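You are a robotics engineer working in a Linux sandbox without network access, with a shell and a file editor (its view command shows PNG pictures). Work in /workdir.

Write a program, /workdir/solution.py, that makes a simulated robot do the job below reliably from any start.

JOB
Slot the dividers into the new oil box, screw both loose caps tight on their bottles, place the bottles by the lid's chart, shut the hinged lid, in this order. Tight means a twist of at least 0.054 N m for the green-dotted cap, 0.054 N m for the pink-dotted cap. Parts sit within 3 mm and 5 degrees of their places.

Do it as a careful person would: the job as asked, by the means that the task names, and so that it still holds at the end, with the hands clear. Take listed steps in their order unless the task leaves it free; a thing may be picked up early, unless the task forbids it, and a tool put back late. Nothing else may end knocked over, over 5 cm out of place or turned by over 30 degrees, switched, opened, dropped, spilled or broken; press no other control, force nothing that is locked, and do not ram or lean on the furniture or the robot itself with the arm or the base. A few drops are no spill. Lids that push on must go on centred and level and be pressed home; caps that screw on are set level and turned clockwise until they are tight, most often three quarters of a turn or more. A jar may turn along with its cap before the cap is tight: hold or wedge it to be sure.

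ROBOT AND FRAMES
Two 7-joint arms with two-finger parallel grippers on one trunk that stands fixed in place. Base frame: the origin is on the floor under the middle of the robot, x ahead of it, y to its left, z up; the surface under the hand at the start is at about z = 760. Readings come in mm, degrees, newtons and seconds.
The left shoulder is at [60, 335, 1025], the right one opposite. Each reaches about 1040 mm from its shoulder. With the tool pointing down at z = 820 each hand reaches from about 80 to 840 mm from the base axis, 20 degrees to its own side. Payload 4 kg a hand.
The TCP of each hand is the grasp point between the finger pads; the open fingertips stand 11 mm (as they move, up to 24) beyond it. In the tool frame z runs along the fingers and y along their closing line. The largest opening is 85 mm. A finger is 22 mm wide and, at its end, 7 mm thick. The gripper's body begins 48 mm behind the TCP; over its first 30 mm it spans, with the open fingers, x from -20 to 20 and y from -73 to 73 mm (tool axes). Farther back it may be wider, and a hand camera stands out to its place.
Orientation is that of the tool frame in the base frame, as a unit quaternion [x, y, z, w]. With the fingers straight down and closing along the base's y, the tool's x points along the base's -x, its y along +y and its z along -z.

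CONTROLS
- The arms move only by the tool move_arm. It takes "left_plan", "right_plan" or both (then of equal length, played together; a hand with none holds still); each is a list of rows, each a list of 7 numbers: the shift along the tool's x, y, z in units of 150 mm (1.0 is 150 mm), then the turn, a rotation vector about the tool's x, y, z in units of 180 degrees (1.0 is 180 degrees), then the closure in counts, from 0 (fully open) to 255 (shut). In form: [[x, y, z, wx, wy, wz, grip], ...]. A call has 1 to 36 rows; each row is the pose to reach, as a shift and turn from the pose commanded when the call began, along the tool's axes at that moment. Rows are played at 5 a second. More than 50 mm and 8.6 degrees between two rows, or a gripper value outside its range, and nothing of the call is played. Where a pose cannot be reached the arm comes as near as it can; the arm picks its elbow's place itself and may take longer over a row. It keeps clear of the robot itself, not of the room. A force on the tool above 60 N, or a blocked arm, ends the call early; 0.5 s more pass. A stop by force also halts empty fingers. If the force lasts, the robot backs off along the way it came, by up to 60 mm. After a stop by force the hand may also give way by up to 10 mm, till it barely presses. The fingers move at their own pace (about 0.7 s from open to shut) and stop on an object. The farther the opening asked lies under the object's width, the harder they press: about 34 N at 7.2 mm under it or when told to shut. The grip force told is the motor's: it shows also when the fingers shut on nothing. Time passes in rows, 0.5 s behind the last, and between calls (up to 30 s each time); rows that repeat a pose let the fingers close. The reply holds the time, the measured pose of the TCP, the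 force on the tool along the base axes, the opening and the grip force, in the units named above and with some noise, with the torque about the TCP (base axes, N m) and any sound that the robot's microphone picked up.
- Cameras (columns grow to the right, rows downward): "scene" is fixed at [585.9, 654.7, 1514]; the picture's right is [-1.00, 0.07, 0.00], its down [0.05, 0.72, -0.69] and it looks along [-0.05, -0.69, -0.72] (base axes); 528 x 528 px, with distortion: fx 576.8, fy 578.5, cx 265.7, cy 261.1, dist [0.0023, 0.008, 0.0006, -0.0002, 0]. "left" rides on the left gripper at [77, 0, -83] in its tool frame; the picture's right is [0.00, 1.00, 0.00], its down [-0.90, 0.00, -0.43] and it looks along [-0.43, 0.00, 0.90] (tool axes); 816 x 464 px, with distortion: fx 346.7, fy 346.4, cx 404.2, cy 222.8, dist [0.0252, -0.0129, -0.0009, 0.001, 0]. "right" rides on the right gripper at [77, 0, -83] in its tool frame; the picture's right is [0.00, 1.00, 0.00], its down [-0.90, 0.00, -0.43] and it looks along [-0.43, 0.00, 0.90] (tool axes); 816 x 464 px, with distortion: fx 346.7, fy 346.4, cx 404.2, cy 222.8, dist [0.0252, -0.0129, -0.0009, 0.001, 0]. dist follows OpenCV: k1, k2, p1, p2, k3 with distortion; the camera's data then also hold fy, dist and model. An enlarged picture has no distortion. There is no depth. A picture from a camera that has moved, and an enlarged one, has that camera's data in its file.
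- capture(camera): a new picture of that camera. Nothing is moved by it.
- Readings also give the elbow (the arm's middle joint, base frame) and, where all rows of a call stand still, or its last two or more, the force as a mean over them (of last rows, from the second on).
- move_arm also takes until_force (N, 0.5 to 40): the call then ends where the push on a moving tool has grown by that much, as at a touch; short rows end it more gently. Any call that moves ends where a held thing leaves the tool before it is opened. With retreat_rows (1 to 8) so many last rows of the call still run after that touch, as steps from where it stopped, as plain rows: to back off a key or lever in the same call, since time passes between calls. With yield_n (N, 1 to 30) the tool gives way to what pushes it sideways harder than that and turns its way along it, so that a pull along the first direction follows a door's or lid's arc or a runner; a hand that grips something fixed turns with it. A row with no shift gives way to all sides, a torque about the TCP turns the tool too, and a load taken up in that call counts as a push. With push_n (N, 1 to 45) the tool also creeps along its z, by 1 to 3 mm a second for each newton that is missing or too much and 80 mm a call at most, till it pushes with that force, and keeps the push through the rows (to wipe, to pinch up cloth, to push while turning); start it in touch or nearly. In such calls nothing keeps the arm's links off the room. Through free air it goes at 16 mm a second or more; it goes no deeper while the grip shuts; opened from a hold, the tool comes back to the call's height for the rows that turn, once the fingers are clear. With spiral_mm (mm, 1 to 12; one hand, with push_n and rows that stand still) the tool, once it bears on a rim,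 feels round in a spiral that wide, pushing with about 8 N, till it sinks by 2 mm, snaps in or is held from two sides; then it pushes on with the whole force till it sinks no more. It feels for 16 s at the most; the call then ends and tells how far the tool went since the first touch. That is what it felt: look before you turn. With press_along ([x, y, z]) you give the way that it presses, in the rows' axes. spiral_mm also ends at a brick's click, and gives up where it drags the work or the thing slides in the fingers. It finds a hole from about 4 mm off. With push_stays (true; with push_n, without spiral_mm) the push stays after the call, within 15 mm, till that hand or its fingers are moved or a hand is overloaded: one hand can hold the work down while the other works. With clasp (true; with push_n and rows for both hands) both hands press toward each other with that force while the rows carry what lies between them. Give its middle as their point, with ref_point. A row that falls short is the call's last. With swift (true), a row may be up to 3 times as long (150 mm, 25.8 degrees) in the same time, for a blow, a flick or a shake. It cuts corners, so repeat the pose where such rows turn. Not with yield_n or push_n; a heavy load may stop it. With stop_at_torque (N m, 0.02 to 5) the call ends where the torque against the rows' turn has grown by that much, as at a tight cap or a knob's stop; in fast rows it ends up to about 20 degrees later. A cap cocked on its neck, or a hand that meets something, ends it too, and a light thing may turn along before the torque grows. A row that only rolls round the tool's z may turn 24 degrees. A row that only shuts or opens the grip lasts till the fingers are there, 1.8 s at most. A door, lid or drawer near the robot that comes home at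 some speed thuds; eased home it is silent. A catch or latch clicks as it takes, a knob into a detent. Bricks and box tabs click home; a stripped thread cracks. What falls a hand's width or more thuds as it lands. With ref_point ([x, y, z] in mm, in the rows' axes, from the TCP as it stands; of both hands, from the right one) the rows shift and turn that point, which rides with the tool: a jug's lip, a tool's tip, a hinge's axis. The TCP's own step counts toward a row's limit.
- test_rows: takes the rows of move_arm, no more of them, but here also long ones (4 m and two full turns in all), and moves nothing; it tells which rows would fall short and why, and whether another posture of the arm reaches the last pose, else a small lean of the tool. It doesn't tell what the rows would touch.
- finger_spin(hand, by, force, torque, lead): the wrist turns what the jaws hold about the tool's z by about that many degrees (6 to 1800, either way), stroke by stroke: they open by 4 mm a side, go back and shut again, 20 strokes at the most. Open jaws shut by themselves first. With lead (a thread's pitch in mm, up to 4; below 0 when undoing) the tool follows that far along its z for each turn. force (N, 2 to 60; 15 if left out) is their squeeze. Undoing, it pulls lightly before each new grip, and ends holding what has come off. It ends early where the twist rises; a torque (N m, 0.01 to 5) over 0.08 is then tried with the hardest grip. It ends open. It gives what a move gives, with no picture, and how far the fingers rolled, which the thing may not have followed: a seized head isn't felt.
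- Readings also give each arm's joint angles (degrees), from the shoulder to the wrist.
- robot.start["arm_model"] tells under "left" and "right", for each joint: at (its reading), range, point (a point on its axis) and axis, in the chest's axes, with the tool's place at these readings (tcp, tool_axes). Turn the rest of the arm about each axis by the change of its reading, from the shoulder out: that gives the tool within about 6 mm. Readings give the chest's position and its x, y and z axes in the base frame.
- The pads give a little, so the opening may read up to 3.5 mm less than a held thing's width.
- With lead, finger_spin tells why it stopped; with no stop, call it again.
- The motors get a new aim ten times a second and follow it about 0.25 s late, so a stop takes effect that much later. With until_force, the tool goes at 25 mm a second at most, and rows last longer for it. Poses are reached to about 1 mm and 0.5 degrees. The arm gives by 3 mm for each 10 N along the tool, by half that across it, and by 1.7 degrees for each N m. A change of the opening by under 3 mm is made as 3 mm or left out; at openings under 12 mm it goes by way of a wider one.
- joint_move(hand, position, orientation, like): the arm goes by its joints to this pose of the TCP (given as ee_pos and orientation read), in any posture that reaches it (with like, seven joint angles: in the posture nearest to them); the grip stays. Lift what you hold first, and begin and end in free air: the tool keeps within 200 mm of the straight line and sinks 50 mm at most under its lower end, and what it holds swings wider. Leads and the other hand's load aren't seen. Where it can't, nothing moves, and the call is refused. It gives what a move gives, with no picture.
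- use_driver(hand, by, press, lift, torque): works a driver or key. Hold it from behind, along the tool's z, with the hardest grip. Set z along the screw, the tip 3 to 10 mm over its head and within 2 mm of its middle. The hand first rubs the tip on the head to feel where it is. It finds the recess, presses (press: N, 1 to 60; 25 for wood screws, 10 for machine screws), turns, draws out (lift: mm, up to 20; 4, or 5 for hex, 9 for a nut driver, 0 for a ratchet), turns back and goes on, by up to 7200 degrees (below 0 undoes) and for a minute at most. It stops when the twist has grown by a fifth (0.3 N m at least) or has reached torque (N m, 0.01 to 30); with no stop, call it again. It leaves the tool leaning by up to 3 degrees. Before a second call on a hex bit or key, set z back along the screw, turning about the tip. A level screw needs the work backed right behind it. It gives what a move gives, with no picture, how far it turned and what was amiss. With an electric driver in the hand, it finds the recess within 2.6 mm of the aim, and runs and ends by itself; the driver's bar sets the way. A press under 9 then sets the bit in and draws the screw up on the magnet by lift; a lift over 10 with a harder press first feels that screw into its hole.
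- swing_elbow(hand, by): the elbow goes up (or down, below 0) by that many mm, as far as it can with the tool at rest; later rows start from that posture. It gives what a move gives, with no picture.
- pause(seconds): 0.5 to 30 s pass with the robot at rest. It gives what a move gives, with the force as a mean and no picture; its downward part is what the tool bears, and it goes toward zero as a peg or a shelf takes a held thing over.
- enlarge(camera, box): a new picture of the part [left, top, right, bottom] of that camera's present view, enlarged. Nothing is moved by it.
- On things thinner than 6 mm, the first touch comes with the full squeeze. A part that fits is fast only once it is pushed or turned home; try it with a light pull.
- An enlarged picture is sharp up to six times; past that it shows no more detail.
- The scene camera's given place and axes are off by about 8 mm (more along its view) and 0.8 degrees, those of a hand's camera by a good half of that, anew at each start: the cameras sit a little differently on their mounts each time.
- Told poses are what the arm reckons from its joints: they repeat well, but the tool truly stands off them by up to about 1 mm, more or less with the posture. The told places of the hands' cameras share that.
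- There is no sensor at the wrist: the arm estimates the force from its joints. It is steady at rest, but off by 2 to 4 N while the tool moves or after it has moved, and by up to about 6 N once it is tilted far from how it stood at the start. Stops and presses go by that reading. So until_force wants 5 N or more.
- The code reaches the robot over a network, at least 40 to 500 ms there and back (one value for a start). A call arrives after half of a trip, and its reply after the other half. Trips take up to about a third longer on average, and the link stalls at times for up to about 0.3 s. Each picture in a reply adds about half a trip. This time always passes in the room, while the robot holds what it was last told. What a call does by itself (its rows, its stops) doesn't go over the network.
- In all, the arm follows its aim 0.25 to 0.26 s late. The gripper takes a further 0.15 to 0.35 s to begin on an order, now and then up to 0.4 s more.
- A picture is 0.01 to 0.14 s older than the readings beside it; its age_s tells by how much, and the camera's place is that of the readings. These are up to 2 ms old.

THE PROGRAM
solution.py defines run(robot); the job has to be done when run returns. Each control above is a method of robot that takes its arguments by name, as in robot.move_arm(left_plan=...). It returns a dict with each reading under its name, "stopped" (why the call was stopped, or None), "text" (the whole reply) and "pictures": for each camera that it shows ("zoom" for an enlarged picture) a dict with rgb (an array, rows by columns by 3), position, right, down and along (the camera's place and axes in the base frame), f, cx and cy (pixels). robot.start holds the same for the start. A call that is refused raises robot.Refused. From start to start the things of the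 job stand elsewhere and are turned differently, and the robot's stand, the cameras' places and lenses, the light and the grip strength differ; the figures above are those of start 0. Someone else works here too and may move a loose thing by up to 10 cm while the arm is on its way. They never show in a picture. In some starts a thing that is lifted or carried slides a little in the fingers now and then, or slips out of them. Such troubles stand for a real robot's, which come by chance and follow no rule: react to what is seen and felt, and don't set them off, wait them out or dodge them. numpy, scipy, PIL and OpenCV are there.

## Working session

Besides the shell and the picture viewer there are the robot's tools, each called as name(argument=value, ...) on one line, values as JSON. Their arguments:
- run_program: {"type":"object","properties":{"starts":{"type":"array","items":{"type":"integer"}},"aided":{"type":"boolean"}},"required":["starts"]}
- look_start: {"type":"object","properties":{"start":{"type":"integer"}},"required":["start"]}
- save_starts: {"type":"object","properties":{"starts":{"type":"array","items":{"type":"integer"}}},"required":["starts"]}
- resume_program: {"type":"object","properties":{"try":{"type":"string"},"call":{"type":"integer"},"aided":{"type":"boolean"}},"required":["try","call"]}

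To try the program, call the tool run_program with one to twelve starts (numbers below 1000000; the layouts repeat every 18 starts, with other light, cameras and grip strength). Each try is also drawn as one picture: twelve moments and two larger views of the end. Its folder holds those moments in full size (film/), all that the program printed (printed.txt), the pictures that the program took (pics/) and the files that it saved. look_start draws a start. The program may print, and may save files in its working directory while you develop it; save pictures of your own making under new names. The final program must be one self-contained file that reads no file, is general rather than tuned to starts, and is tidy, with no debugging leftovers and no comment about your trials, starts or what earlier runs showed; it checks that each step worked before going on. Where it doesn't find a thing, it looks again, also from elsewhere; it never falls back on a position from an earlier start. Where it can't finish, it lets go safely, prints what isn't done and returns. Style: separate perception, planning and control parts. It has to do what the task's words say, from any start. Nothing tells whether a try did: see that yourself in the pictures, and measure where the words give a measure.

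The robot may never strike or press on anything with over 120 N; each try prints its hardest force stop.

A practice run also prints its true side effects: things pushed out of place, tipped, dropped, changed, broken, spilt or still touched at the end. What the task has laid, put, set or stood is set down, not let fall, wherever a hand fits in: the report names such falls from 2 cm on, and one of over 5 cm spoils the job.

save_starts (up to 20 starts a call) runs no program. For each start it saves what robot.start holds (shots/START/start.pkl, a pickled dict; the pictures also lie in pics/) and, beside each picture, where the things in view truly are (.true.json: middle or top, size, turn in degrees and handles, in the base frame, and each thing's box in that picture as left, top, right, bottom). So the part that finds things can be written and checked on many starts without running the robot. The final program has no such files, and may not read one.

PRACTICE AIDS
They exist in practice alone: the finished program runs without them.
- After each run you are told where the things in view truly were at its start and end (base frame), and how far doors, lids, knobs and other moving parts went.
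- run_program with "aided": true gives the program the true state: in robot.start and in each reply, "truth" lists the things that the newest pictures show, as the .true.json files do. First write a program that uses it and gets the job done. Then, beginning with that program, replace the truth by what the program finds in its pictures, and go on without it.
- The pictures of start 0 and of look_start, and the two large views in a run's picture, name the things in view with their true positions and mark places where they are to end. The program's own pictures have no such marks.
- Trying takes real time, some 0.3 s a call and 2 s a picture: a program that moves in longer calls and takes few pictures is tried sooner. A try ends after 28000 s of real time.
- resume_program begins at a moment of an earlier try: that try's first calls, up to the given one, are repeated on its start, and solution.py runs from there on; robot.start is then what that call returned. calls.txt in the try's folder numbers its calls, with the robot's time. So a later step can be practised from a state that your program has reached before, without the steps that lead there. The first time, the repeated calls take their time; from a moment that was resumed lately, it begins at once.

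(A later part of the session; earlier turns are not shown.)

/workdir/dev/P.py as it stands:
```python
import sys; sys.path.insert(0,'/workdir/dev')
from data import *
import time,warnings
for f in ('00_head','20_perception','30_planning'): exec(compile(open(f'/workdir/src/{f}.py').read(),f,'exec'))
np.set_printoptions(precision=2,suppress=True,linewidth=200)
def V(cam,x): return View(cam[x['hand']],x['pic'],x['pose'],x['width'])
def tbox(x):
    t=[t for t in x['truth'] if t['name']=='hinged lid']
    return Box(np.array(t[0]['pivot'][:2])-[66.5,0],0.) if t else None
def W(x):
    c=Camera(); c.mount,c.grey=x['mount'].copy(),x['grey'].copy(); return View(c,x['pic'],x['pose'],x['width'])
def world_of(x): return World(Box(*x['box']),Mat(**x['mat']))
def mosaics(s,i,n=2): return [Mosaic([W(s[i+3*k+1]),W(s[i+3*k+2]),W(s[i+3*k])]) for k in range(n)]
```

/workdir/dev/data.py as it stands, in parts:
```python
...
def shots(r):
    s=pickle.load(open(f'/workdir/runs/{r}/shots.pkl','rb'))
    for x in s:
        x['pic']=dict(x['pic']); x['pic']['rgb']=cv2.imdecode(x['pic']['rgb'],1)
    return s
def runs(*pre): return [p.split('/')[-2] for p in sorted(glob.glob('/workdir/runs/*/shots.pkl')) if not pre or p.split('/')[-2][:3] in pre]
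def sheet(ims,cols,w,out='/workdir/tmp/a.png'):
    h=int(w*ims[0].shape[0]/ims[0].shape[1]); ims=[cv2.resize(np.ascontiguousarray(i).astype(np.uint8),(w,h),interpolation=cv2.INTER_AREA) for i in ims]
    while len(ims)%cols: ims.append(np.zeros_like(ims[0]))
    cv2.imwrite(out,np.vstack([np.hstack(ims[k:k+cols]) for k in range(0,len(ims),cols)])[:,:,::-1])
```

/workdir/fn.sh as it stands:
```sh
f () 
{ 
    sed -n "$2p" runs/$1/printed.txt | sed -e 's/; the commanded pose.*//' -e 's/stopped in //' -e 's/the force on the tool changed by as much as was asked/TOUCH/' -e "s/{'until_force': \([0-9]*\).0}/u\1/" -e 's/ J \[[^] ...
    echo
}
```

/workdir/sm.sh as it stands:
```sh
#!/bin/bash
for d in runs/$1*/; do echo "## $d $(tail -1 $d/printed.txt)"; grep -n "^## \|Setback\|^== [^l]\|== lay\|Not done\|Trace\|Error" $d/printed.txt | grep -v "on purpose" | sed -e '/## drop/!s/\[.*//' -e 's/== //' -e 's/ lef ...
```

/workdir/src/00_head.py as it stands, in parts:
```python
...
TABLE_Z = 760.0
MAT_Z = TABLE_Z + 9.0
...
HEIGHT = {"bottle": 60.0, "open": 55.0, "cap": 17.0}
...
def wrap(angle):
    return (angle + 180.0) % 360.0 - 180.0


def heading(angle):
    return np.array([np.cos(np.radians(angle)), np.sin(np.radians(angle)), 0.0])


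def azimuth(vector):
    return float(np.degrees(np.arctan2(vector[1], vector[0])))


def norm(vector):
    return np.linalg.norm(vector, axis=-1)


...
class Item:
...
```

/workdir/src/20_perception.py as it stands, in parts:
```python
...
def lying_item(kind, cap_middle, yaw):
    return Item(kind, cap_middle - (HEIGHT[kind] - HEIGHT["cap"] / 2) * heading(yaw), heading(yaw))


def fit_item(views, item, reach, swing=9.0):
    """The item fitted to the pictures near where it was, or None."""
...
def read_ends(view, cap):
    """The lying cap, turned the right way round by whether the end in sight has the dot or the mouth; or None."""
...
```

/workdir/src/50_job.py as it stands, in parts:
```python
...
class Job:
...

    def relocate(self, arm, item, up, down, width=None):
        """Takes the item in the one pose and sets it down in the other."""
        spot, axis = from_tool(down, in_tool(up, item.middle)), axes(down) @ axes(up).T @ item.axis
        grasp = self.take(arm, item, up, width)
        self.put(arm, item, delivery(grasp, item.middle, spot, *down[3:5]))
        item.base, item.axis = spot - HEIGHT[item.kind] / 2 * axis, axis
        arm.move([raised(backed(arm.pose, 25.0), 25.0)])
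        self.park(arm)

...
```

run_program(starts=[383,404,413,411,198,207], aided=true)

```text
start 383: the program ran to its end; ended at 1415 s after 819 calls; force stops 0; side effects: none; picture: runs/030_start383/film.png
truly, at the start (base frame, mm): long divider middle [710.0, -165.0, 785.0], turned -90.0 degrees; short divider middle [610.0, -165.0, 785.0], turned -90.0 degrees; long divider middle [660.0, -165.0, 785.0], turned -90.0 degrees; short divider middle [560.0, -165.0, 785.0], turned -90.0 degrees; patchouli oil bottle middle [650.0, 213.0, 799.0], turned -115.0 degrees; lime oil bottle middle [587.0, 140.0, 797.0], turned -163.0 degrees; clove oil bottle middle [710.0, 155.0, 799.0], turned -91.0 degrees; jasmine oil bottle middle [730.0, 343.0, 772.0], turned -1.0 degrees; chamomile oil bottle middle [651.0, 298.0, 799.0], turned -112.0 degrees; rose oil bottle middle [590.0, 209.0, 797.0], turned -80.0 degrees; pepper oil bottle middle [637.0, 171.0, 799.0], turned -1.0 degrees; mandarin oil bottle middle [567.0, 303.0, 799.0], turned 28.0 degrees; juniper oil bottle middle [704.0, 223.0, 799.0], turned -116.0 degrees; green-dotted cap middle [504.0, 127.0, 778.0], turned -27.0 degrees; pink-dotted cap middle [475.0, 236.0, 770.0], turned 88.0 degrees; hinged lid middle [753.0, 30.0, 868.0], turned to 108.0 degrees (shut 0.0, open 108.0)
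truly, at the end (base frame, mm): long divider middle [640.0, 48.0, 790.0], turned -180.0 degrees; short divider middle [660.0, 29.0, 790.0], turned -90.0 degrees; long divider middle [640.0, 11.0, 790.0], turned 0.0 degrees; short divider middle [620.0, 29.0, 790.0], turned -90.0 degrees; patchouli oil bottle middle [680.0, 66.0, 804.0], turned -55.0 degrees; lime oil bottle middle [682.0, 29.0, 802.0], turned 60.0 degrees; clove oil bottle middle [681.0, -7.0, 804.0], turned -121.0 degrees; jasmine oil bottle middle [642.0, 65.0, 804.0], turned -72.0 degrees; chamomile oil bottle middle [640.0, 28.0, 804.0], turned 174.0 degrees; rose oil bottle middle [641.0, -7.0, 802.0], turned 159.0 degrees; pepper oil bottle middle [601.0, 66.0, 804.0], turned 44.0 degrees; mandarin oil bottle middle [601.0, 29.0, 804.0], turned -17.0 degrees; juniper oil bottle middle [601.0, -9.0, 804.0], turned -131.0 degrees; green-dotted cap middle [682.0, 29.0, 825.0], turned -178.0 degrees; pink-dotted cap middle [641.0, -7.0, 825.0], turned -74.0 degrees; hinged lid middle [640.0, 29.0, 840.0], turned to -0.0 degrees (shut 0.0, open 108.0)
truly, parts that move: hinged lid turns from 0 (shut) to 108 (open) degrees: 108 at the start, -0 to 108 on the way, -0 at the end
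                                                                                                                                                                                                                                                                                                                                                                                                                                                                                                                                                                                                                                                                                                                                                                                                                                                                                                                                                                                                                                                                                                                                                                                                                                                                                                                                                                                                                                                                                                                                                                                                                                                                                                                                                                                                                                                                                                                                                                                                                                                                                                                                                                                                                                                                                                                                                                                                                                                                                                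                                                                               
END t 1415.2 cpu 62

start 404: the program ran to its end; ended at 1402 s after 953 calls; force stops 0; side effects: none; picture: runs/030_start404/film.png
truly, at the start (base frame, mm): long divider middle [660.0, -165.0, 785.0], turned -90.0 degrees; short divider middle [560.0, -165.0, 785.0], turned -90.0 degrees; long divider middle [610.0, -165.0, 785.0], turned -90.0 degrees; short divider middle [510.0, -165.0, 785.0], turned -90.0 degrees; patchouli oil bottle middle [600.0, 213.0, 799.0], turned -115.0 degrees; lime oil bottle middle [507.0, 133.0, 797.0], turned -120.0 degrees; clove oil bottle middle [660.0, 155.0, 799.0], turned -91.0 degrees; jasmine oil bottle middle [660.0, 271.0, 799.0], turned -104.0 degrees; chamomile oil bottle middle [600.0, 267.0, 799.0], turned -67.0 degrees; rose oil bottle middle [526.0, 198.0, 797.0], turned 158.0 degrees; pepper oil bottle middle [616.0, 160.0, 799.0], turned -99.0 degrees; mandarin oil bottle middle [540.0, 271.0, 799.0], turned -106.0 degrees; juniper oil bottle middle [685.0, 221.0, 799.0], turned -139.0 degrees; green-dotted cap middle [491.0, 73.0, 778.0], turned -90.0 degrees; pink-dotted cap middle [432.0, 198.0, 770.0], turned -96.0 degrees; hinged lid middle [703.0, 30.0, 868.0], turned to 108.0 degrees (shut 0.0, open 108.0)
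truly, at the end (base frame, mm): long divider middle [590.0, 48.0, 790.0], turned 0.0 degrees; short divider middle [610.0, 29.0, 790.0], turned -90.0 degrees; long divider middle [590.0, 11.0, 790.0], turned 0.0 degrees; short divider middle [570.0, 29.0, 790.0], turned -90.0 degrees; patchouli oil bottle middle [630.0, 67.0, 804.0], turned -40.0 degrees; lime oil bottle middle [631.0, 29.0, 802.0], turned 168.0 degrees; clove oil bottle middle [630.0, -7.0, 804.0], turned -136.0 degrees; jasmine oil bottle middle [590.0, 65.0, 804.0], turned 148.0 degrees; chamomile oil bottle middle [590.0, 28.0, 804.0], turned -112.0 degrees; rose oil bottle middle [590.0, -8.0, 802.0], turned 46.0 degrees; pepper oil bottle middle [551.0, 65.0, 804.0], turned -114.0 degrees; mandarin oil bottle middle [551.0, 28.0, 804.0], turned -151.0 degrees; juniper oil bottle middle [550.0, -7.0, 804.0], turned -154.0 degrees; green-dotted cap middle [631.0, 29.0, 825.0], turned 164.0 degrees; pink-dotted cap middle [590.0, -8.0, 825.0], turned -50.0 degrees; hinged lid middle [590.0, 29.0, 840.0], turned to -0.0 degrees (shut 0.0, open 108.0)
truly, parts that move: hinged lid turns from 0 (shut) to 108 (open) degrees: 108 at the start, -0 to 108 on the way, -0 at the end
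                                                                                                                                                                                                                                                                                                                                                                                                                                                                                                                                                                                                                                                                                                                                                                                                                                                                                                                                                                                                                                                                                                                                                                                                                                                                                                                                                                                                                                                                                                                                                                                                                                                                                                                                                                                                                                                                                                                                                                                                                                                                                                                                                                                                                                                                                                                                                                                                                                                                                                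                                                                               
END t 1402.4 cpu 58

start 413: the program ran to its end; ended at 1460 s after 753 calls; force stops 0; side effects: none; picture: runs/030_start413/film.png
truly, at the start (base frame, mm): long divider middle [710.0, -215.0, 785.0], turned -90.0 degrees; short divider middle [610.0, -215.0, 785.0], turned -90.0 degrees; long divider middle [660.0, -215.0, 785.0], turned -90.0 degrees; short divider middle [560.0, -215.0, 785.0], turned -90.0 degrees; patchouli oil bottle middle [637.0, 145.0, 799.0], turned 110.0 degrees; lime oil bottle middle [590.0, 105.0, 797.0], turned -78.0 degrees; clove oil bottle middle [725.0, 107.0, 799.0], turned -100.0 degrees; jasmine oil bottle middle [735.0, 228.0, 799.0], turned 16.0 degrees; chamomile oil bottle middle [693.0, 225.0, 799.0], turned -84.0 degrees; rose oil bottle middle [590.0, 159.0, 797.0], turned -80.0 degrees; pepper oil bottle middle [650.0, 101.0, 799.0], turned -93.0 degrees; mandarin oil bottle middle [562.0, 298.0, 773.0], turned 2.0 degrees; juniper oil bottle middle [735.0, 156.0, 799.0], turned 83.0 degrees; green-dotted cap middle [477.0, 63.0, 770.0], turned -87.0 degrees; pink-dotted cap middle [544.0, 148.0, 778.0], turned -138.0 degrees; hinged lid middle [753.0, -20.0, 868.0], turned to 108.0 degrees (shut 0.0, open 108.0)
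truly, at the end (base frame, mm): long divider middle [640.0, -2.0, 790.0], turned 0.0 degrees; short divider middle [660.0, -20.0, 790.0], turned -90.0 degrees; long divider middle [640.0, -39.0, 790.0], turned 0.0 degrees; short divider middle [620.0, -21.0, 790.0], turned -90.0 degrees; patchouli oil bottle middle [679.0, 16.0, 804.0], turned -126.0 degrees; lime oil bottle middle [679.0, -21.0, 802.0], turned -154.0 degrees; clove oil bottle middle [680.0, -58.0, 804.0], turned -100.0 degrees; jasmine oil bottle middle [640.0, 15.0, 804.0], turned -14.0 degrees; chamomile oil bottle middle [641.0, -21.0, 804.0], turned -114.0 degrees; rose oil bottle middle [641.0, -57.0, 802.0], turned 160.0 degrees; pepper oil bottle middle [600.0, 17.0, 804.0], turned -63.0 degrees; mandarin oil bottle middle [601.0, -20.0, 804.0], turned -108.0 degrees; juniper oil bottle middle [599.0, -57.0, 804.0], turned -40.0 degrees; green-dotted cap middle [679.0, -21.0, 825.0], turned -173.0 degrees; pink-dotted cap middle [641.0, -57.0, 825.0], turned 76.0 degrees; hinged lid middle [640.0, -20.0, 840.0], turned to -0.0 degrees (shut 0.0, open 108.0)
truly, parts that move: hinged lid turns from 0 (shut) to 108 (open) degrees: 108 at the start, -0 to 108 on the way, -0 at the end
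                                                                                                                                                                                                                                                                                                                                                                                                                                                                                                                                                                                                                                                                                                                                                                                                                                                                                                                                                                                                                                                                                                                                                                                                                                                                                                                                                                                                                                                                                                                                                                                                                                                                                                                                                                                                                                                                                                                                                                                                                                                                                                                                                                                                                                                                                                                                                                                                                                                                                                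                                                                               
END t 1460.2 cpu 36

start 411: the program ran to its end; ended at 2019 s after 1116 calls; force stops 0; side effects: none; picture: runs/030_start411/film.png
truly, at the start (base frame, mm): long divider middle [610.0, -215.0, 785.0], turned -90.0 degrees; short divider middle [510.0, -215.0, 785.0], turned -90.0 degrees; long divider middle [560.0, -215.0, 785.0], turned -90.0 degrees; short divider middle [460.0, -215.0, 785.0], turned -90.0 degrees; patchouli oil bottle middle [550.0, 163.0, 799.0], turned -115.0 degrees; lime oil bottle middle [490.0, 105.0, 797.0], turned -78.0 degrees; clove oil bottle middle [609.0, 85.0, 799.0], turned -1.0 degrees; jasmine oil bottle middle [607.0, 297.0, 790.0], turned -179.0 degrees; chamomile oil bottle middle [556.0, 304.0, 790.0], turned 178.0 degrees; rose oil bottle middle [490.0, 159.0, 797.0], turned -80.0 degrees; pepper oil bottle middle [550.0, 101.0, 799.0], turned -93.0 degrees; mandarin oil bottle middle [449.0, 227.0, 799.0], turned -150.0 degrees; juniper oil bottle middle [617.0, 179.0, 799.0], turned 21.0 degrees; green-dotted cap middle [375.0, 88.0, 770.0], turned 80.0 degrees; pink-dotted cap middle [433.0, 159.0, 778.0], turned -90.0 degrees; hinged lid middle [653.0, -20.0, 868.0], turned to 108.0 degrees (shut 0.0, open 108.0)
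truly, at the end (base frame, mm): long divider middle [540.0, -39.0, 790.0], turned 0.0 degrees; short divider middle [560.0, -20.0, 790.0], turned -90.0 degrees; long divider middle [540.0, -2.0, 790.0], turned 0.0 degrees; short divider middle [519.0, -21.0, 790.0], turned -90.0 degrees; patchouli oil bottle middle [580.0, 17.0, 804.0], turned -145.0 degrees; lime oil bottle middle [580.0, -20.0, 802.0], turned 177.0 degrees; clove oil bottle middle [580.0, -57.0, 804.0], turned -16.0 degrees; jasmine oil bottle middle [539.0, 16.0, 804.0], turned 136.0 degrees; chamomile oil bottle middle [539.0, -20.0, 804.0], turned 127.0 degrees; rose oil bottle middle [540.0, -57.0, 802.0], turned -39.0 degrees; pepper oil bottle middle [500.0, 18.0, 804.0], turned -123.0 degrees; mandarin oil bottle middle [501.0, -20.0, 804.0], turned -172.0 degrees; juniper oil bottle middle [500.0, -57.0, 804.0], turned -9.0 degrees; green-dotted cap middle [580.0, -20.0, 825.0], turned -113.0 degrees; pink-dotted cap middle [540.0, -57.0, 825.0], turned -97.0 degrees; hinged lid middle [540.0, -20.0, 840.0], turned to -0.0 degrees (shut 0.0, open 108.0)
truly, parts that move: hinged lid turns from 0 (shut) to 108 (open) degrees: 108 at the start, -0 to 108 on the way, -0 at the end
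                                                                                                                                                                                                                                                                                                                                                                                                                                                                                                                                                                                                                                                                                                                                                                                                                                                                                                                                                                                                                                                                                                                                                                                                                                                                                                                                                                                                                                                                                                                                                                                                                                                                                                                                                                                                                                                                                                                                                                                                                                                                                                                                                                                                                                                                                                                                                                                                                                                                                                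                                                                               
END t 2018.7 cpu 90

start 198: the program ran to its end; ended at 1456 s after 776 calls; force stops 0; side effects: none; picture: runs/030_start198/film.png
truly, at the start (base frame, mm): long divider middle [660.0, -215.0, 785.0], turned -90.0 degrees; short divider middle [560.0, -215.0, 785.0], turned -90.0 degrees; long divider middle [610.0, -215.0, 785.0], turned -90.0 degrees; short divider middle [510.0, -215.0, 785.0], turned -90.0 degrees; patchouli oil bottle middle [600.0, 163.0, 799.0], turned -115.0 degrees; lime oil bottle middle [540.0, 105.0, 797.0], turned -78.0 degrees; clove oil bottle middle [660.0, 105.0, 799.0], turned -91.0 degrees; jasmine oil bottle middle [660.0, 221.0, 799.0], turned -104.0 degrees; chamomile oil bottle middle [608.0, 297.0, 773.0], turned -6.0 degrees; rose oil bottle middle [540.0, 159.0, 797.0], turned -80.0 degrees; pepper oil bottle middle [600.0, 101.0, 799.0], turned -93.0 degrees; mandarin oil bottle middle [544.0, 299.0, 772.0], turned 173.0 degrees; juniper oil bottle middle [660.0, 159.0, 799.0], turned -69.0 degrees; green-dotted cap middle [432.0, 130.0, 770.0], turned -97.0 degrees; pink-dotted cap middle [495.0, 183.0, 778.0], turned -113.0 degrees; hinged lid middle [703.0, -20.0, 868.0], turned to 108.0 degrees (shut 0.0, open 108.0)
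truly, at the end (base frame, mm): long divider middle [590.0, -2.0, 790.0], turned 0.0 degrees; short divider middle [611.0, -20.0, 790.0], turned -90.0 degrees; long divider middle [591.0, -39.0, 790.0], turned 0.0 degrees; short divider middle [571.0, -20.0, 790.0], turned -90.0 degrees; patchouli oil bottle middle [600.0, 163.0, 799.0], turned -115.0 degrees; lime oil bottle middle [540.0, 105.0, 797.0], turned -78.0 degrees; clove oil bottle middle [660.0, 105.0, 799.0], turned -91.0 degrees; jasmine oil bottle middle [660.0, 221.0, 799.0], turned -104.0 degrees; chamomile oil bottle middle [608.0, 297.0, 773.0], turned -6.0 degrees; rose oil bottle middle [542.0, 154.0, 797.0], turned -172.0 degrees; pepper oil bottle middle [600.0, 101.0, 799.0], turned -93.0 degrees; mandarin oil bottle middle [544.0, 299.0, 772.0], turned 173.0 degrees; juniper oil bottle middle [660.0, 159.0, 799.0], turned -69.0 degrees; green-dotted cap middle [472.0, 215.0, 779.0], turned 143.0 degrees; pink-dotted cap middle [542.0, 154.0, 820.0], turned 150.0 degrees; hinged lid middle [703.0, -20.0, 868.0], turned to 108.0 degrees (shut 0.0, open 108.0)
truly, parts that move: hinged lid turns from 0 (shut) to 108 (open) degrees: 108 at the start, 108 to 108 on the way, 108 at the end
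                                                                                                                                                                                                                                                                                                                                                                                                                                                                                                                                                                                                                                                                                                                                                                                                                                                                                                                                                                                                                                                                                                                                                                                                                                                                                                                                                                                                                                                                                                                                                                                                                                                                                                                                                                                                                                                                                                                                                                                                                                                                                                                                                                                                                                                                                                                                                                                                                                                                                                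                                                                               
END t 1455.5 cpu 54

start 207: the program ran to its end; ended at 685 s after 503 calls; force stops 0; side effects: none; picture: runs/030_start207/film.png
truly, at the start (base frame, mm): long divider middle [560.0, -65.0, 785.0], turned -90.0 degrees; short divider middle [460.0, -65.0, 785.0], turned -90.0 degrees; long divider middle [510.0, -65.0, 785.0], turned -90.0 degrees; short divider middle [410.0, -65.0, 785.0], turned -90.0 degrees; patchouli oil bottle middle [500.0, 313.0, 799.0], turned -115.0 degrees; lime oil bottle middle [427.0, 243.0, 797.0], turned 29.0 degrees; clove oil bottle middle [560.0, 255.0, 799.0], turned -91.0 degrees; jasmine oil bottle middle [554.0, 440.0, 772.0], turned 179.0 degrees; chamomile oil bottle middle [531.0, 359.0, 799.0], turned -168.0 degrees; rose oil bottle middle [440.0, 309.0, 797.0], turned -80.0 degrees; pepper oil bottle middle [494.0, 221.0, 799.0], turned -82.0 degrees; mandarin oil bottle middle [442.0, 440.0, 772.0], turned -180.0 degrees; juniper oil bottle middle [571.0, 306.0, 799.0], turned 45.0 degrees; green-dotted cap middle [326.0, 264.0, 770.0], turned -80.0 degrees; pink-dotted cap middle [383.0, 309.0, 778.0], turned -90.0 degrees; hinged lid middle [603.0, 130.0, 868.0], turned to 108.0 degrees (shut 0.0, open 108.0)
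truly, at the end (base frame, mm): long divider middle [491.0, 147.0, 790.0], turned 0.0 degrees; short divider middle [511.0, 128.0, 790.0], turned -90.0 degrees; long divider middle [491.0, 110.0, 790.0], turned 0.0 degrees; short divider middle [471.0, 129.0, 790.0], turned -90.0 degrees; patchouli oil bottle middle [500.0, 313.0, 799.0], turned -115.0 degrees; lime oil bottle middle [427.0, 243.0, 797.0], turned 29.0 degrees; clove oil bottle middle [560.0, 255.0, 799.0], turned -91.0 degrees; jasmine oil bottle middle [554.0, 440.0, 772.0], turned 179.0 degrees; chamomile oil bottle middle [531.0, 359.0, 799.0], turned -168.0 degrees; rose oil bottle middle [442.0, 305.0, 797.0], turned -169.0 degrees; pepper oil bottle middle [494.0, 221.0, 799.0], turned -82.0 degrees; mandarin oil bottle middle [442.0, 440.0, 772.0], turned -180.0 degrees; juniper oil bottle middle [571.0, 306.0, 799.0], turned 45.0 degrees; green-dotted cap middle [326.0, 264.0, 770.0], turned -80.0 degrees; pink-dotted cap middle [442.0, 305.0, 820.0], turned 161.0 degrees; hinged lid middle [603.0, 129.0, 868.0], turned to 108.0 degrees (shut 0.0, open 108.0)
truly, parts that move: hinged lid turns from 0 (shut) to 108 (open) degrees: 108 at the start, 108 to 108 on the way, 108 at the end
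                                                                                                                                                                                                                                                                                                                                                                                                                                                                                                                                                                                                                                                                                                                                                                                                                                                                                                                                                                                                                                                                                                                                                                                                                                                                                                                                                                                                                                                                                                                                                                                                                                                                                                                                                                                                                                                                                                                                                                                                                                                                                                                                                                                                                                                                                                                                                                                                                                                                                                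                                                                                
END t 685.4 cpu 28
```

```bash
cd /workdir; ./sm.sh 030 14 | sed -e 's/cap#None/c/g; s/relocate/R/g' | cut -c1-260
```

```text
## runs/030_start198/ END t 1455.5 cpu 54
 D122 D122 D113 D113 screw_on cap#3
   !253 ## drop 53 [('pink-dott', [-104, 185, 10], 91)] -> up c R c up c R c screw_on cap#3 run_down b3 tighten b3 up c R c
   !529 Setback  the thing is not where it was -> up c R c up c R c
   !603 Setback  the thing is not where it was -> up c R c
   !636 Setback  the thing is not where it was -> up c R c
   !667 Setback  the thing is not where it was -> up c R c
   !717 Setback  the thing is not where it was -> up c R c
   !748 Setback  the thing is not where it was -> up c R c up c R c
   !829 Setback  the thing is not where it was -> up c R c
   !860 Setback  the thing is not where it was -> up c R c
   !892 Setback  the thing is not where it was -> up c R c
   !923 Setback  the thing is not where it was -> up c R c
   !954 Setback  the thing is not where it was ->
   !962 Not done  screwing the caps tight ->
## runs/030_start207/ END t 685.4 cpu 28
 D122 D122
   !147 Setback  the thing slipped out of the fingers -> D113 D113 screw_on cap#3 run_down b3 tighten b3
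   !338 Setback  a pose is out of reach -> tighten b3
   !363 Setback  no way to hold the bottle -> tighten b3
   !389 Setback  no way to hold the bottle -> tighten b3
   !415 Setback  no way to hold the bottle -> tighten b3
   !445 Setback  a pose is out of reach -> tighten b3
   !470 Setback  no way to hold the bottle -> tighten b3
   !496 Setback  no way to hold the bottle -> tighten b3
   !522 Setback  no way to hold the bottle -> tighten b3
   !551 Setback  a pose is out of reach -> tighten b3
   !576 Setback  no way to hold the bottle -> tighten b3
   !602 Setback  no way to hold the bottle -> tighten b3
   !633 Setback  a pose is out of reach ->
## runs/030_start383/ END t 1415.2 cpu 62
 D122 D122 D113 D113 up c R c
   !259 ## drop 49 [('pink-dott', [-131, 210, 10], 91)] -> up c R c
   !300 ## drop 26 [('pink-dott', [-131, 204, 9], 0)] -> screw_on cap#3 run_down b3 tighten b3 screw_on cap#7 run_down b7 tighten b7 P#7
   !597 ## drop 117 [('lime oil ', [-12, 17, 49], 90), ('green-dot', [-14, -5, 49], 90)] -> up b7 R b7 P#6 P#2 P#3 P#8 P#0 P#4 P#1 up b5 R b5 P#5 up b7 R b7 P#7 swing_lid
## runs/030_start404/ END t 1402.4 cpu 58
 D122
   !108 Setback  the thing slipped out of the fingers -> lay_flat div121 lay_flat div122 turn_on_edge div122 D122 D113 D113 up c R c up c R c screw_on cap#3
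   !492 ## drop 57 [('pink-dott', [-95, 211, 10], 92)] -> up c R c screw_on cap#3
   !577 ## drop 43 [('pink-dott', [-91, 208, 9], 0)] -> screw_on cap#3 run_down b3 tighten b3 screw_on cap#7 run_down b7 tighten b7 P#7 P#6 P#2 P#3 P#8 P#0 P#4 P#5
   !1144 ## drop 58 [('jasmine o', [58, 280, 12], 91)] -> P#1 up b5 R b5 P#5 swing_lid
## runs/030_start411/ END t 2018.7 cpu 90

   !69 Setback  the thing slipped out of the fingers -> lay_flat div120
   !111 Setback  the jaws closed to 0 mm on a thing 31 mm wide -> lay_flat div118
   !151 Setback  the fingers came down on something -> lay_flat div121
   !191 Setback  the fingers came down on something -> lay_flat div120
   !235 Setback  the fingers came down on something -> lay_flat div120
   !276 Setback  the fingers came down on something -> D122 lay_flat div122 turn_on_edge div122 D122 D113 D113 screw_on cap#3 run_down b3 tighten b3 up c R c up c R c screw_on cap#7
   !784 ## drop 25 [('green-dot', [-119, 112, 9], 0)] -> screw_on cap#7 run_down b7 tighten b7 P#6 P#2 P#7 P#3
   !1077 ## drop 81 [('rose oil ', [-57, 112, 12], 90), ('pink-dott', [-67, 91, 12], 90)] -> P#8 P#0 P#1
   !1190 ## drop 126 [('mandarin ', [-79, 183, 30], 0)] -> P#1 P#5 P#4 up b3 R b3
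   !1400 Setback  not all bottles and caps are in sight -> up b3 R b3 P#3 swing_lid
## runs/030_start413/ END t 1460.2 cpu 36
 D122 D122 D113 D113 screw_on cap#3 run_down b3 tighten b3 up c R c screw_on cap#7 run_down b7 tighten b7 P#2 P#7 P#6 P#8
   !670 ## drop 124 [('patchouli', [24, 84, 30], 0)] -> P#8
   !709 ## drop 106 [('patchouli', [40, 36, 35], 0)] -> P#3 P#0
   !788 ## drop 90 [('juniper o', [80, 147, 30], 0)] -> P#0 P#4 P#5 up b1 R b1 P#1 swing_lid
```

```bash
cd /workdir; . ./fn.sh; sed -n '326,338p;356,363p' runs/030_start207/printed.txt | grep -v "HELD\|TRUE" | cut -c1-250; grep -n "^== relo\|^== stand\|^=> tell_ends\|shot.*look_closely\|Setback\|TRUE green" runs/030_start198/printed.txt | awk -F: '$1>500 && $1<700' | sed -e 's/\.0\b//g' -e 's/cap#None//' | cut -c1-150
```

```text
=> locate_box box[490.8, 128.9]@-0.33 0.0s
  shot 50 survey_items
  shot 51 survey_items
=> find_items 10 0.6s
=> name_items [bottle#0[571.3, 305.1, 769.0] bottle#1[442.7, 408.3, 772.5] ax90 bottle#2[494.2, 220.2, 769.0] bottle#3[442.5, 304.3, 769.0] bottle#4[531.4, 358.0, 769.0] bottle#5[554.1, 408.3, 772.5] ax89 bottle#6[560.3, 254.2, 769.0] bottle#8[500.3,
== tighten bottle#3[442.5, 304.3, 769.0] [442.47, 304.32, 837.0, 0.0, 0.0, 0.0]
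  test right every row is in reach
  l 242 move 5  [499.7, 461.0, 1050.5] -0 -0 0 F [0.0, 1.5, 0.8] w 0.0 22 J [-16, 21, 0, 80, 0, 80, 17] t 387.5 
  r 243 move 15  [398.1, -19.0, 961.5] 85 79 -1 F [-1.3, -0.2, 3.2] w 45.1 0 J [12, 44, 14, 134, -97, 88, 175] t 392.7 
  r 244 move 4  [390.5, 10.7, 935.3] 89 85 1 F [-1.5, 1.1, 2.9] w 45.1 0 J [33, 60, 39, 129, -102, 117, 176] t 394.2 
  r 245 move 2  [392.3, 11.1, 926.8] 84 85 6 F [-1.1, 1.4, 2.9] w 45.1 0 J [33, 61, 38, 128, -102, 117, 176] t 395.1 
  r 246 move 2  [393.2, 11.5, 921.8] 84 85 6 F [-1.3, 1.0, 2.9] w 45.1 0 J [33, 62, 38, 128, -103, 117, 176] t 396.0 
Setback: a pose is out of reach
=> find_items 10 0.3s
=> name_items [bottle#0[571.2, 304.9, 769.0] bottle#1[443.1, 408.1, 772.5] ax91 bottle#2[494.2, 220.2, 769.0] bottle#3[442.4, 304.2, 769.0] bottle#4[531.3, 357.9, 769.0] bottle#5[554.0, 408.1, 772.5] ax89 bottle#6[560.2, 254.0, 769.0] bottle#8[500.3,
== tighten bottle#3[442.4, 304.2, 769.0] [442.37, 304.23, 837.0, -0.0, 0.0, 0.0]
  test right right hand would fall short: row 2, 3 (row 2: joint 6, 7 at its end (1 is at the shoulder); short by 79.0 mm and 0.0 degrees; another posture of the arm reaches the last pose)
  test right right hand would fall short: row 1, 2, 3 (row 1: joint 6, 7 at its end (1 is at the shoulder); short by 32.0 mm and 2.0 degrees; another posture of the arm reaches the last pose)
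  test right right hand would fall short: row 2, 3 (row 2: joint 6, 7 at its end (1 is at the shoulder); short by 56.0 mm and 0.0 degrees; another posture of the arm reaches the last pose)
  test right right hand would fall short: row 2, 3 (row 2: joint 6, 7 at its end (1 is at the shoulder); short by 89.0 mm and 0.0 degrees; another posture of the arm reaches the last pose)
Setback: no way to hold the bottle
518:== stand_up [466.8, 207, 779.5] ax51
525:=> tell_ends [False [466.8, 207, 779.5] ax51]
526:== relocate left [466.8, 207, 779.5] ax51 [472.13, 213.65, 795.5, 51, 0, 0] [473.65, 215.9, 795.5, -86.06, 0, 0] 21
528:  shot 91 look_closely
529:Setback: the thing is not where it was
549:== stand_up [466.9, 207.5, 779.5] ax50
556:=> tell_ends [False [466.9, 207.5, 779.5] ax50]
557:== relocate left [466.9, 207.5, 779.5] ax50 [472.47, 214, 795.5, 49.5, 0, 0] [473.65, 215.9, 795.5, -86.06, 0, 0] 21
559:  shot 101 look_closely
567:      TRUE green-dotted cap [473, 216, 789] 142 90
570:      TRUE green-dotted cap [474, 218, 793] 4 91
573:      TRUE green-dotted cap [474, 218, 779] 4 91
592:== stand_up [473.2, 226.3, 779.5] ax-82
599:=> tell_ends [False [473.2, 226.3, 779.5] ax-82]
600:== relocate left [473.2, 226.3, 779.5] ax-82 [474.31, 217.87, 795.5, -82.5, 0, 0] [473.65, 215.9, 795.5, 53.94, 0, 0] 21
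602:  shot 111 look_closely
603:Setback: the thing is not where it was
623:== stand_up [473.5, 225.4, 779.5] ax-86
631:=> tell_ends [True [471.7, 225, 779.5] ax-76]
633:== relocate left [471.7, 225, 779.5] ax-76 [476.78, 203.86, 797.87, -76.5, -22, 0] [469.36, 233.76, 790.69, -76.5, 68, 0]
635:  shot 121 look_closely
636:Setback: the thing is not where it was
656:== stand_up [472.6, 225.7, 779.5] ax-81
663:=> tell_ends [False [472.6, 225.7, 779.5] ax-81]
664:== relocate left [472.6, 225.7, 779.5] ax-81 [473.96, 217.34, 795.5, -81, 0, 0] [473.65, 215.9, 795.5, 53.94, 0, 0] 21
666:  shot 131 look_closely
667:Setback: the thing is not where it was
```

```bash
cd /workdir; for d in runs/021_* runs/030_* runs/020_*; do echo -n "$d: "; grep -A14 "== tighten" $d/printed.txt | grep "^  r .* w 4[45]\.\|test right right" | head -2 | sed -e 's/F \[[^]]*\]//; s/ t [0-9.]*//; s/right hand would.*/FAIL/' | cut -c1-110 | tr '\n' '|'; echo; done; grep -n "^  r.*J \[" runs/030_start207/printed.txt | awk -F: '$1>225 && $1<262' | tail -2 | cut -c1-150
```

```text
runs/021_start300:   r 215 move 15  [537.5, -159.2, 962.8] 84 80 1  w 44.9 0 J [-52, 72, -64, 102, -30, 44, 120] |  r 216 move 4  [538.7, -139.0, 857.0] 88 85 2  w 44.9 0 J [-46, 88, -58, 92, -25, 50, 129] |
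runs/021_start301:   r 207 move 15  [491.3, -159.8, 962.0] 85 80 -1  w 44.9 0 J [-57, 71, -65, 111, -32, 39, 124] |  r 208 move 4  [487.4, -138.1, 857.3] 87 85 3  w 44.9 0 J [-50, 88, -58, 102, -25, 44, 132] |
runs/021_start302: 
runs/021_start303:   r 242 move 19  [441.7, -139.5, 856.2] 91 85 -1  w 44.8 0 J [-46, 78, -41, 110, -47, 51, 157] |  r 380 move 15  [443.7, -159.8, 961.4] 83 80 1  w 45.2 0 J [-44, 52, -34, 119, -62, 60, 156] |
runs/021_start304:   r 225 move 15  [445.8, -157.7, 961.8] 84 79 -0  w 45.6 0 J [-61, 72, -67, 119, -30, 34, 125] |  r 226 move 4  [439.6, -138.7, 857.3] 92 85 -2  w 45.6 0 J [-55, 89, -58, 111, -22, 39, 134] |
runs/021_start305:   r 208 move 15  [539.4, -158.4, 961.9] 84 80 0  w 44.8 0 J [-51, 71, -62, 101, -33, 44, 122] |  r 209 move 4  [538.8, -138.9, 856.7] 87 85 3  w 44.8 0 J [-45, 87, -56, 92, -27, 51, 130] |
runs/021_start307:   r 213 move 15  [397.1, -206.1, 961.8] 83 80 1  w 45.1 0 J [-60, 55, -42, 124, -50, 57, 151] |  r 214 move 4  [390.0, -189.8, 857.6] 91 85 -1  w 45.1 0 J [-54, 75, -37, 116, -42, 55, 159] |
runs/021_start308:   r 204 move 15  [397.9, -158.5, 961.5] 84 79 1  w 45.6 0 J [-57, 57, -49, 127, -56, 47, 154] |  r 205 move 4  [390.1, -139.8, 857.5] 93 85 -3  w 45.6 0 J [-53, 81, -44, 120, -43, 43, 159] |
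runs/021_start309: 
runs/021_start310:   r 222 move 15  [445.7, -64.3, 962.3] 84 80 0  w 45.1 0 J [-49, 76, -72, 123, -45, 18, 137] |  r 223 move 4  [439.3, -39.1, 856.8] 92 85 -2  w 45.1 0 J [-43, 93, -61, 114, -37, 24, 146] |
runs/030_start198:   r 335 move 15  [489.1, -160.8, 963.5] 84 79 1  w 45.6 0 J [-57, 71, -65, 111, -31, 39, 123] |  r 336 move 4  [488.5, -139.3, 857.4] 90 85 0  w 45.6 0 J [-50, 88, -57, 101, -24, 46, 132] |
runs/030_start207:   r 243 move 15  [398.1, -19.0, 961.5] 85 79 -1  w 45.1 0 J [12, 44, 14, 134, -97, 88, 175] |  r 244 move 4  [390.5, 10.7, 935.3] 89 85 1  w 45.1 0 J [33, 60, 39, 129, -102, 117, 176] |
runs/030_start383:   r 280 move 19  [541.0, -91.2, 855.7] 87 85 3  w 45.1 0 J [-43, 93, -65, 93, -17, 42, 122] |  r 364 move 15  [537.6, -114.9, 962.3] 84 79 1  w 45.1 0 J [-29, 53, -28, 104, -69, 64, 149] |
runs/030_start404:   r 483 move 15  [492.5, -114.5, 961.1] 84 79 1  w 45.2 0 J [-53, 77, -72, 112, -24, 29, 116] |  r 484 move 4  [489.1, -90.8, 857.0] 91 85 -1  w 45.2 0 J [-48, 94, -65, 103, -17, 35, 125] |
runs/030_start411:   r 451 move 15  [443.7, -158.5, 961.3] 84 79 -0  w 44.7 0 J [-58, 66, -60, 119, -42, 40, 137] |  r 452 move 4  [437.8, -137.9, 856.9] 89 85 1  w 44.7 0 J [-52, 84, -51, 111, -34, 43, 146] |
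runs/030_start413:   r 217 move 15  [536.4, -158.8, 961.5] 84 79 -0  w 44.8 0 J [-52, 72, -64, 102, -30, 44, 120] |  r 218 move 4  [538.6, -138.5, 857.0] 86 85 4  w 44.8 0 J [-46, 88, -58, 92, -25, 50, 128] |
runs/020_start0:   r 206 move 15  [489.6, -157.5, 961.4] 84 80 0  w 45.5 0 J [-57, 74, -68, 110, -26, 38, 119] |  r 207 move 4  [487.6, -138.5, 857.4] 91 85 -1  w 45.5 0 J [-52, 90, -61, 102, -19, 43, 128] |
runs/020_start206:   r 261 move 15  [488.9, -111.3, 962.8] 85 79 -1  w 44.3 0 J [-53, 78, -73, 113, -22, 28, 114] |  r 262 move 4  [488.2, -87.8, 855.8] 91 85 -1  w 44.3 0 J [-48, 95, -66, 104, -14, 34, 122] |
249:  r 180 move 1  [472.1, 128.4, 858.8] -90 -0 0 F [0.0, 0.7, -0.3] w 0.0 22 J [54, 51, 14, 63, -12, 67, -132] t 281.4 
251:  r 181 move 19  [500.1, -459.6, 1051.1] 0 0 -0 F [-1.1, 1.0, 0.1] w 0.0 23 J [-27, 22, -15, 79, 6, 80, 12] t 286.0 
```

```bash
cd /workdir/dev; cat data.py | head -40; python - <<'EOF'
from P import *
s=pickle.load(open('/workdir/runs/030_start198/shots.pkl','rb'))
idx=[88,89,90,91,118,119,120,121]
ims=[cv2.imdecode(s[i]['pic']['rgb'],1)[...,::-1] for i in idx]
print([s[i]['tag'] for i in idx], s[88]['grey'])
im=np.vstack([np.hstack([cv2.resize(x,(408,232)) for x in ims[k:k+4]]) for k in (0,4)]); cv2.imwrite('/workdir/tmp/a.png',im)
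EOF
```

```text
import pickle,cv2,numpy as np,glob,os
def shots(r):
    s=pickle.load(open(f'/workdir/runs/{r}/shots.pkl','rb'))
    for x in s:
        x['pic']=dict(x['pic']); x['pic']['rgb']=cv2.imdecode(x['pic']['rgb'],1)
    return s
def runs(*pre): return [p.split('/')[-2] for p in sorted(glob.glob('/workdir/runs/*/shots.pkl')) if not pre or p.split('/')[-2][:3] in pre]
def sheet(ims,cols,w,out='/workdir/tmp/a.png'):
    h=int(w*ims[0].shape[0]/ims[0].shape[1]); ims=[cv2.resize(np.ascontiguousarray(i).astype(np.uint8),(w,h),interpolation=cv2.INTER_AREA) for i in ims]
    while len(ims)%cols: ims.append(np.zeros_like(ims[0]))
    cv2.imwrite(out,np.vstack([np.hstack(ims[k:k+cols]) for k in range(0,len(ims),cols)])[:,:,::-1])
['tell_ends', 'tell_ends', 'tell_ends', 'look_closely', 'tell_ends', 'tell_ends', 'tell_ends', 'look_closely'] [118.68 126.46 130.5 ]
```

View /workdir/tmp/a.png

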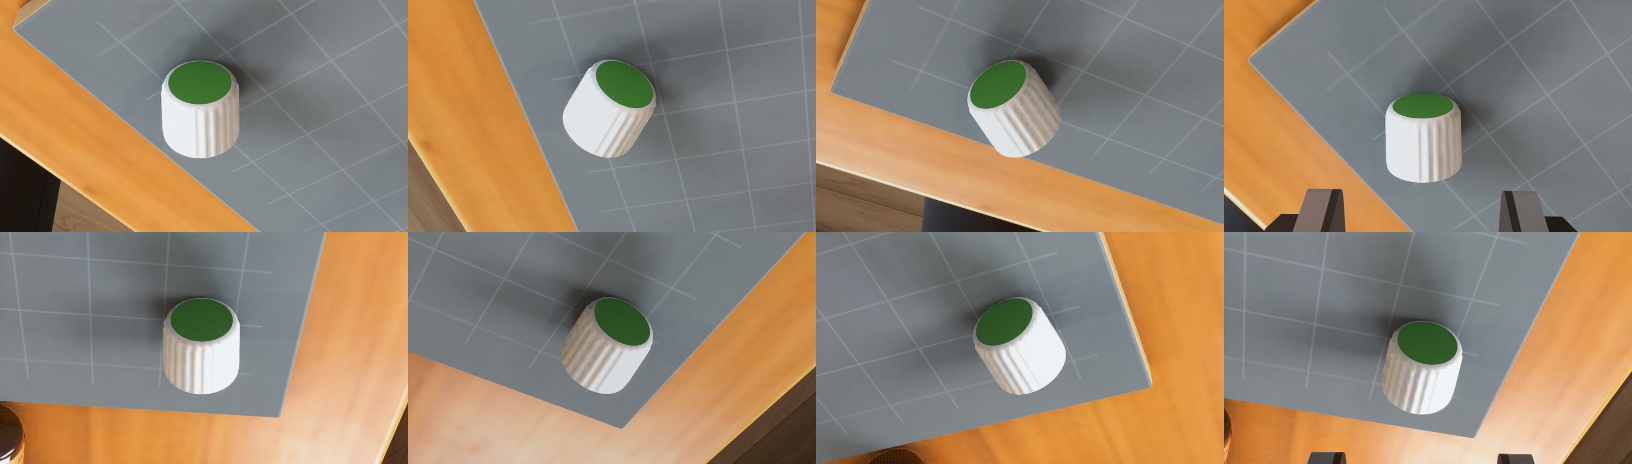

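```bash
cd /workdir/dev; cat > mk_ly.py <<'EOF'
from P import *
D=[]
for r in runs():
    if int(r[:3])<20: continue
    try: s=pickle.load(open(f'/workdir/runs/{r}/shots.pkl','rb'))
    except Exception: continue
    for i,x in enumerate(s):
        if x['tag'] in('look_closely','tell_ends') and x['truth'] and x.get('mat'):
            c=[t for t in x['truth'] if 'tilt' in t and ('dotted' in t['name'] or 'bottle' in t['name']) and norm(np.array(t['centre'])-x['target'])<(16 if 'dotted' in t['name'] else 36)]
            c.sort(key=lambda t:'dotted' in t['name'])
            c=[t for t in c if 80<t['tilt']<100 and t['centre'][2]<790]
            if c:
                x=dict(x); x['t']=c[0]; x['run']=r; x['i']=i; D.append(x)
pickle.dump(D,open('/workdir/tmp/ly.pkl','wb'))
import collections; print(collections.Counter((x['run'][9:],x['t']['name'][:5] if 'dotted' in x['t']['name'] else 'bottle') for x in D))
EOF
python mk_ly.py; cat > t_ly.py <<'EOF'
from P import *
D=pickle.load(open('/workdir/tmp/ly.pkl','rb')); rng=np.random.default_rng(0); E=[]; bad=[]; ims=[]
for x in D:
    x['pic']=dict(x['pic']); x['pic']['rgb']=cv2.imdecode(x['pic']['rgb'],1); v=W(x); t=x['t']; kind='cap' if 'dotted' in t['name'] else 'bottle'
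    c=np.array(t['centre'],float)+[0,-1,0]; c[2]=(MAT_Z if c[2]>776 else TABLE_Z)+(10.5 if kind=='cap' else 12.5); a=t['yaw']+90
    if kind=='bottle' and (x['target']-c)@heading(a)<0: a+=180
    g=Item(kind,c-HEIGHT[kind]/2*heading(a),heading(a)); n=rng.normal(0,1.5,3)*[1,1,0]; gs=lying_item(kind,g.top-8.5*g.axis+n,a+rng.normal(0,6 if x['tag']=='tell_ends' else 3))
    f=read_ends(v,gs) if x['tag']=='tell_ends' else fit_item([v],gs,7.)
    if f is None: bad.append((x['run'],x['i'])); ims.append(x['pic']['rgb']); continue
    d=(f.top-8.5*f.axis)-(g.top-8.5*g.axis); E.append((x['tag']=='tell_ends',kind=='cap',d@g.axis,d@heading(a+90),wrap(2*(azimuth(f.axis)-a))/2))
    if abs(E[-1][2])>3.5 or abs(E[-1][4])>12: print(x['run'],x['i'],x['tag'],np.round(E[-1][2:],1)); ims.append(x['pic']['rgb'])
E=np.array(E); print(len(D),'none',len(bad),collections.Counter(b[0] for b in bad) if (collections:=__import__('collections')) else 0)
for k in ((1,1),(0,1),(0,0)):
    e=E[(E[:,0]==k[0])&(E[:,1]==k[1]),2:]; print(k,len(e),'rms',np.sqrt((e**2).mean(0)),'max',np.abs(e).max(0))
if ims: sheet(ims[::max(1,len(ims)//12)][:12],4,360)
EOF
python t_ly.py
```

```text
Counter({('198', 'green'): 48, ('413', 'pink-'): 31, ('381', 'pink-'): 24, ('404', 'pink-'): 24, ('383', 'pink-'): 21, ('381', 'green'): 12, ('0', 'bottle'): 4, ('413', 'green'): 4, ('411', 'green'): 4, ('0', 'green'): 2, ('206', 'pink-'): 2, ('303', 'green'): 2, ('198', 'bottle'): 2, ('413', 'bottle'): 2, ('198', 'pink-'): 2, ('383', 'bottle'): 2, ('411', 'bottle'): 2, ('305', 'green'): 1, ('305', 'bottle'): 1, ('307', 'bottle'): 1, ('310', 'bottle'): 1, ('406', 'pink-'): 1, ('404', 'bottle'): 1})
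020_start0 149 look_closely [ 4.2  0.2 -2.2]
027_start381 75 look_closely [ -2.1  -0.  -16.8]
027_start404 44 look_closely [3.6 0.2 1.1]
027_start404 72 look_closely [3.8 0.  1.8]
027_start404 86 look_closely [ 3.7 -0.6  0. ]
029_start381 69 tell_ends [-3.8 -2.  11.3]
029_start381 83 tell_ends [-3.6  1.7  8.4]
030_start198 55 tell_ends [-3.5 -1.1  8.2]
194 none 51 Counter({'030_start198': 36, '029_start413': 7, '027_start381': 6, '020_start0': 1, '029_start381': 1})
(1, 1) 61 rms [1.69 0.76 4.76] max [ 3.79  1.95 11.41]
(0, 1) 66 rms [1.43 0.81 4.8 ] max [ 3.77  1.8  16.77]
(0, 0) 16 rms [1.49 0.72 3.76] max [4.17 1.17 8.59]
```

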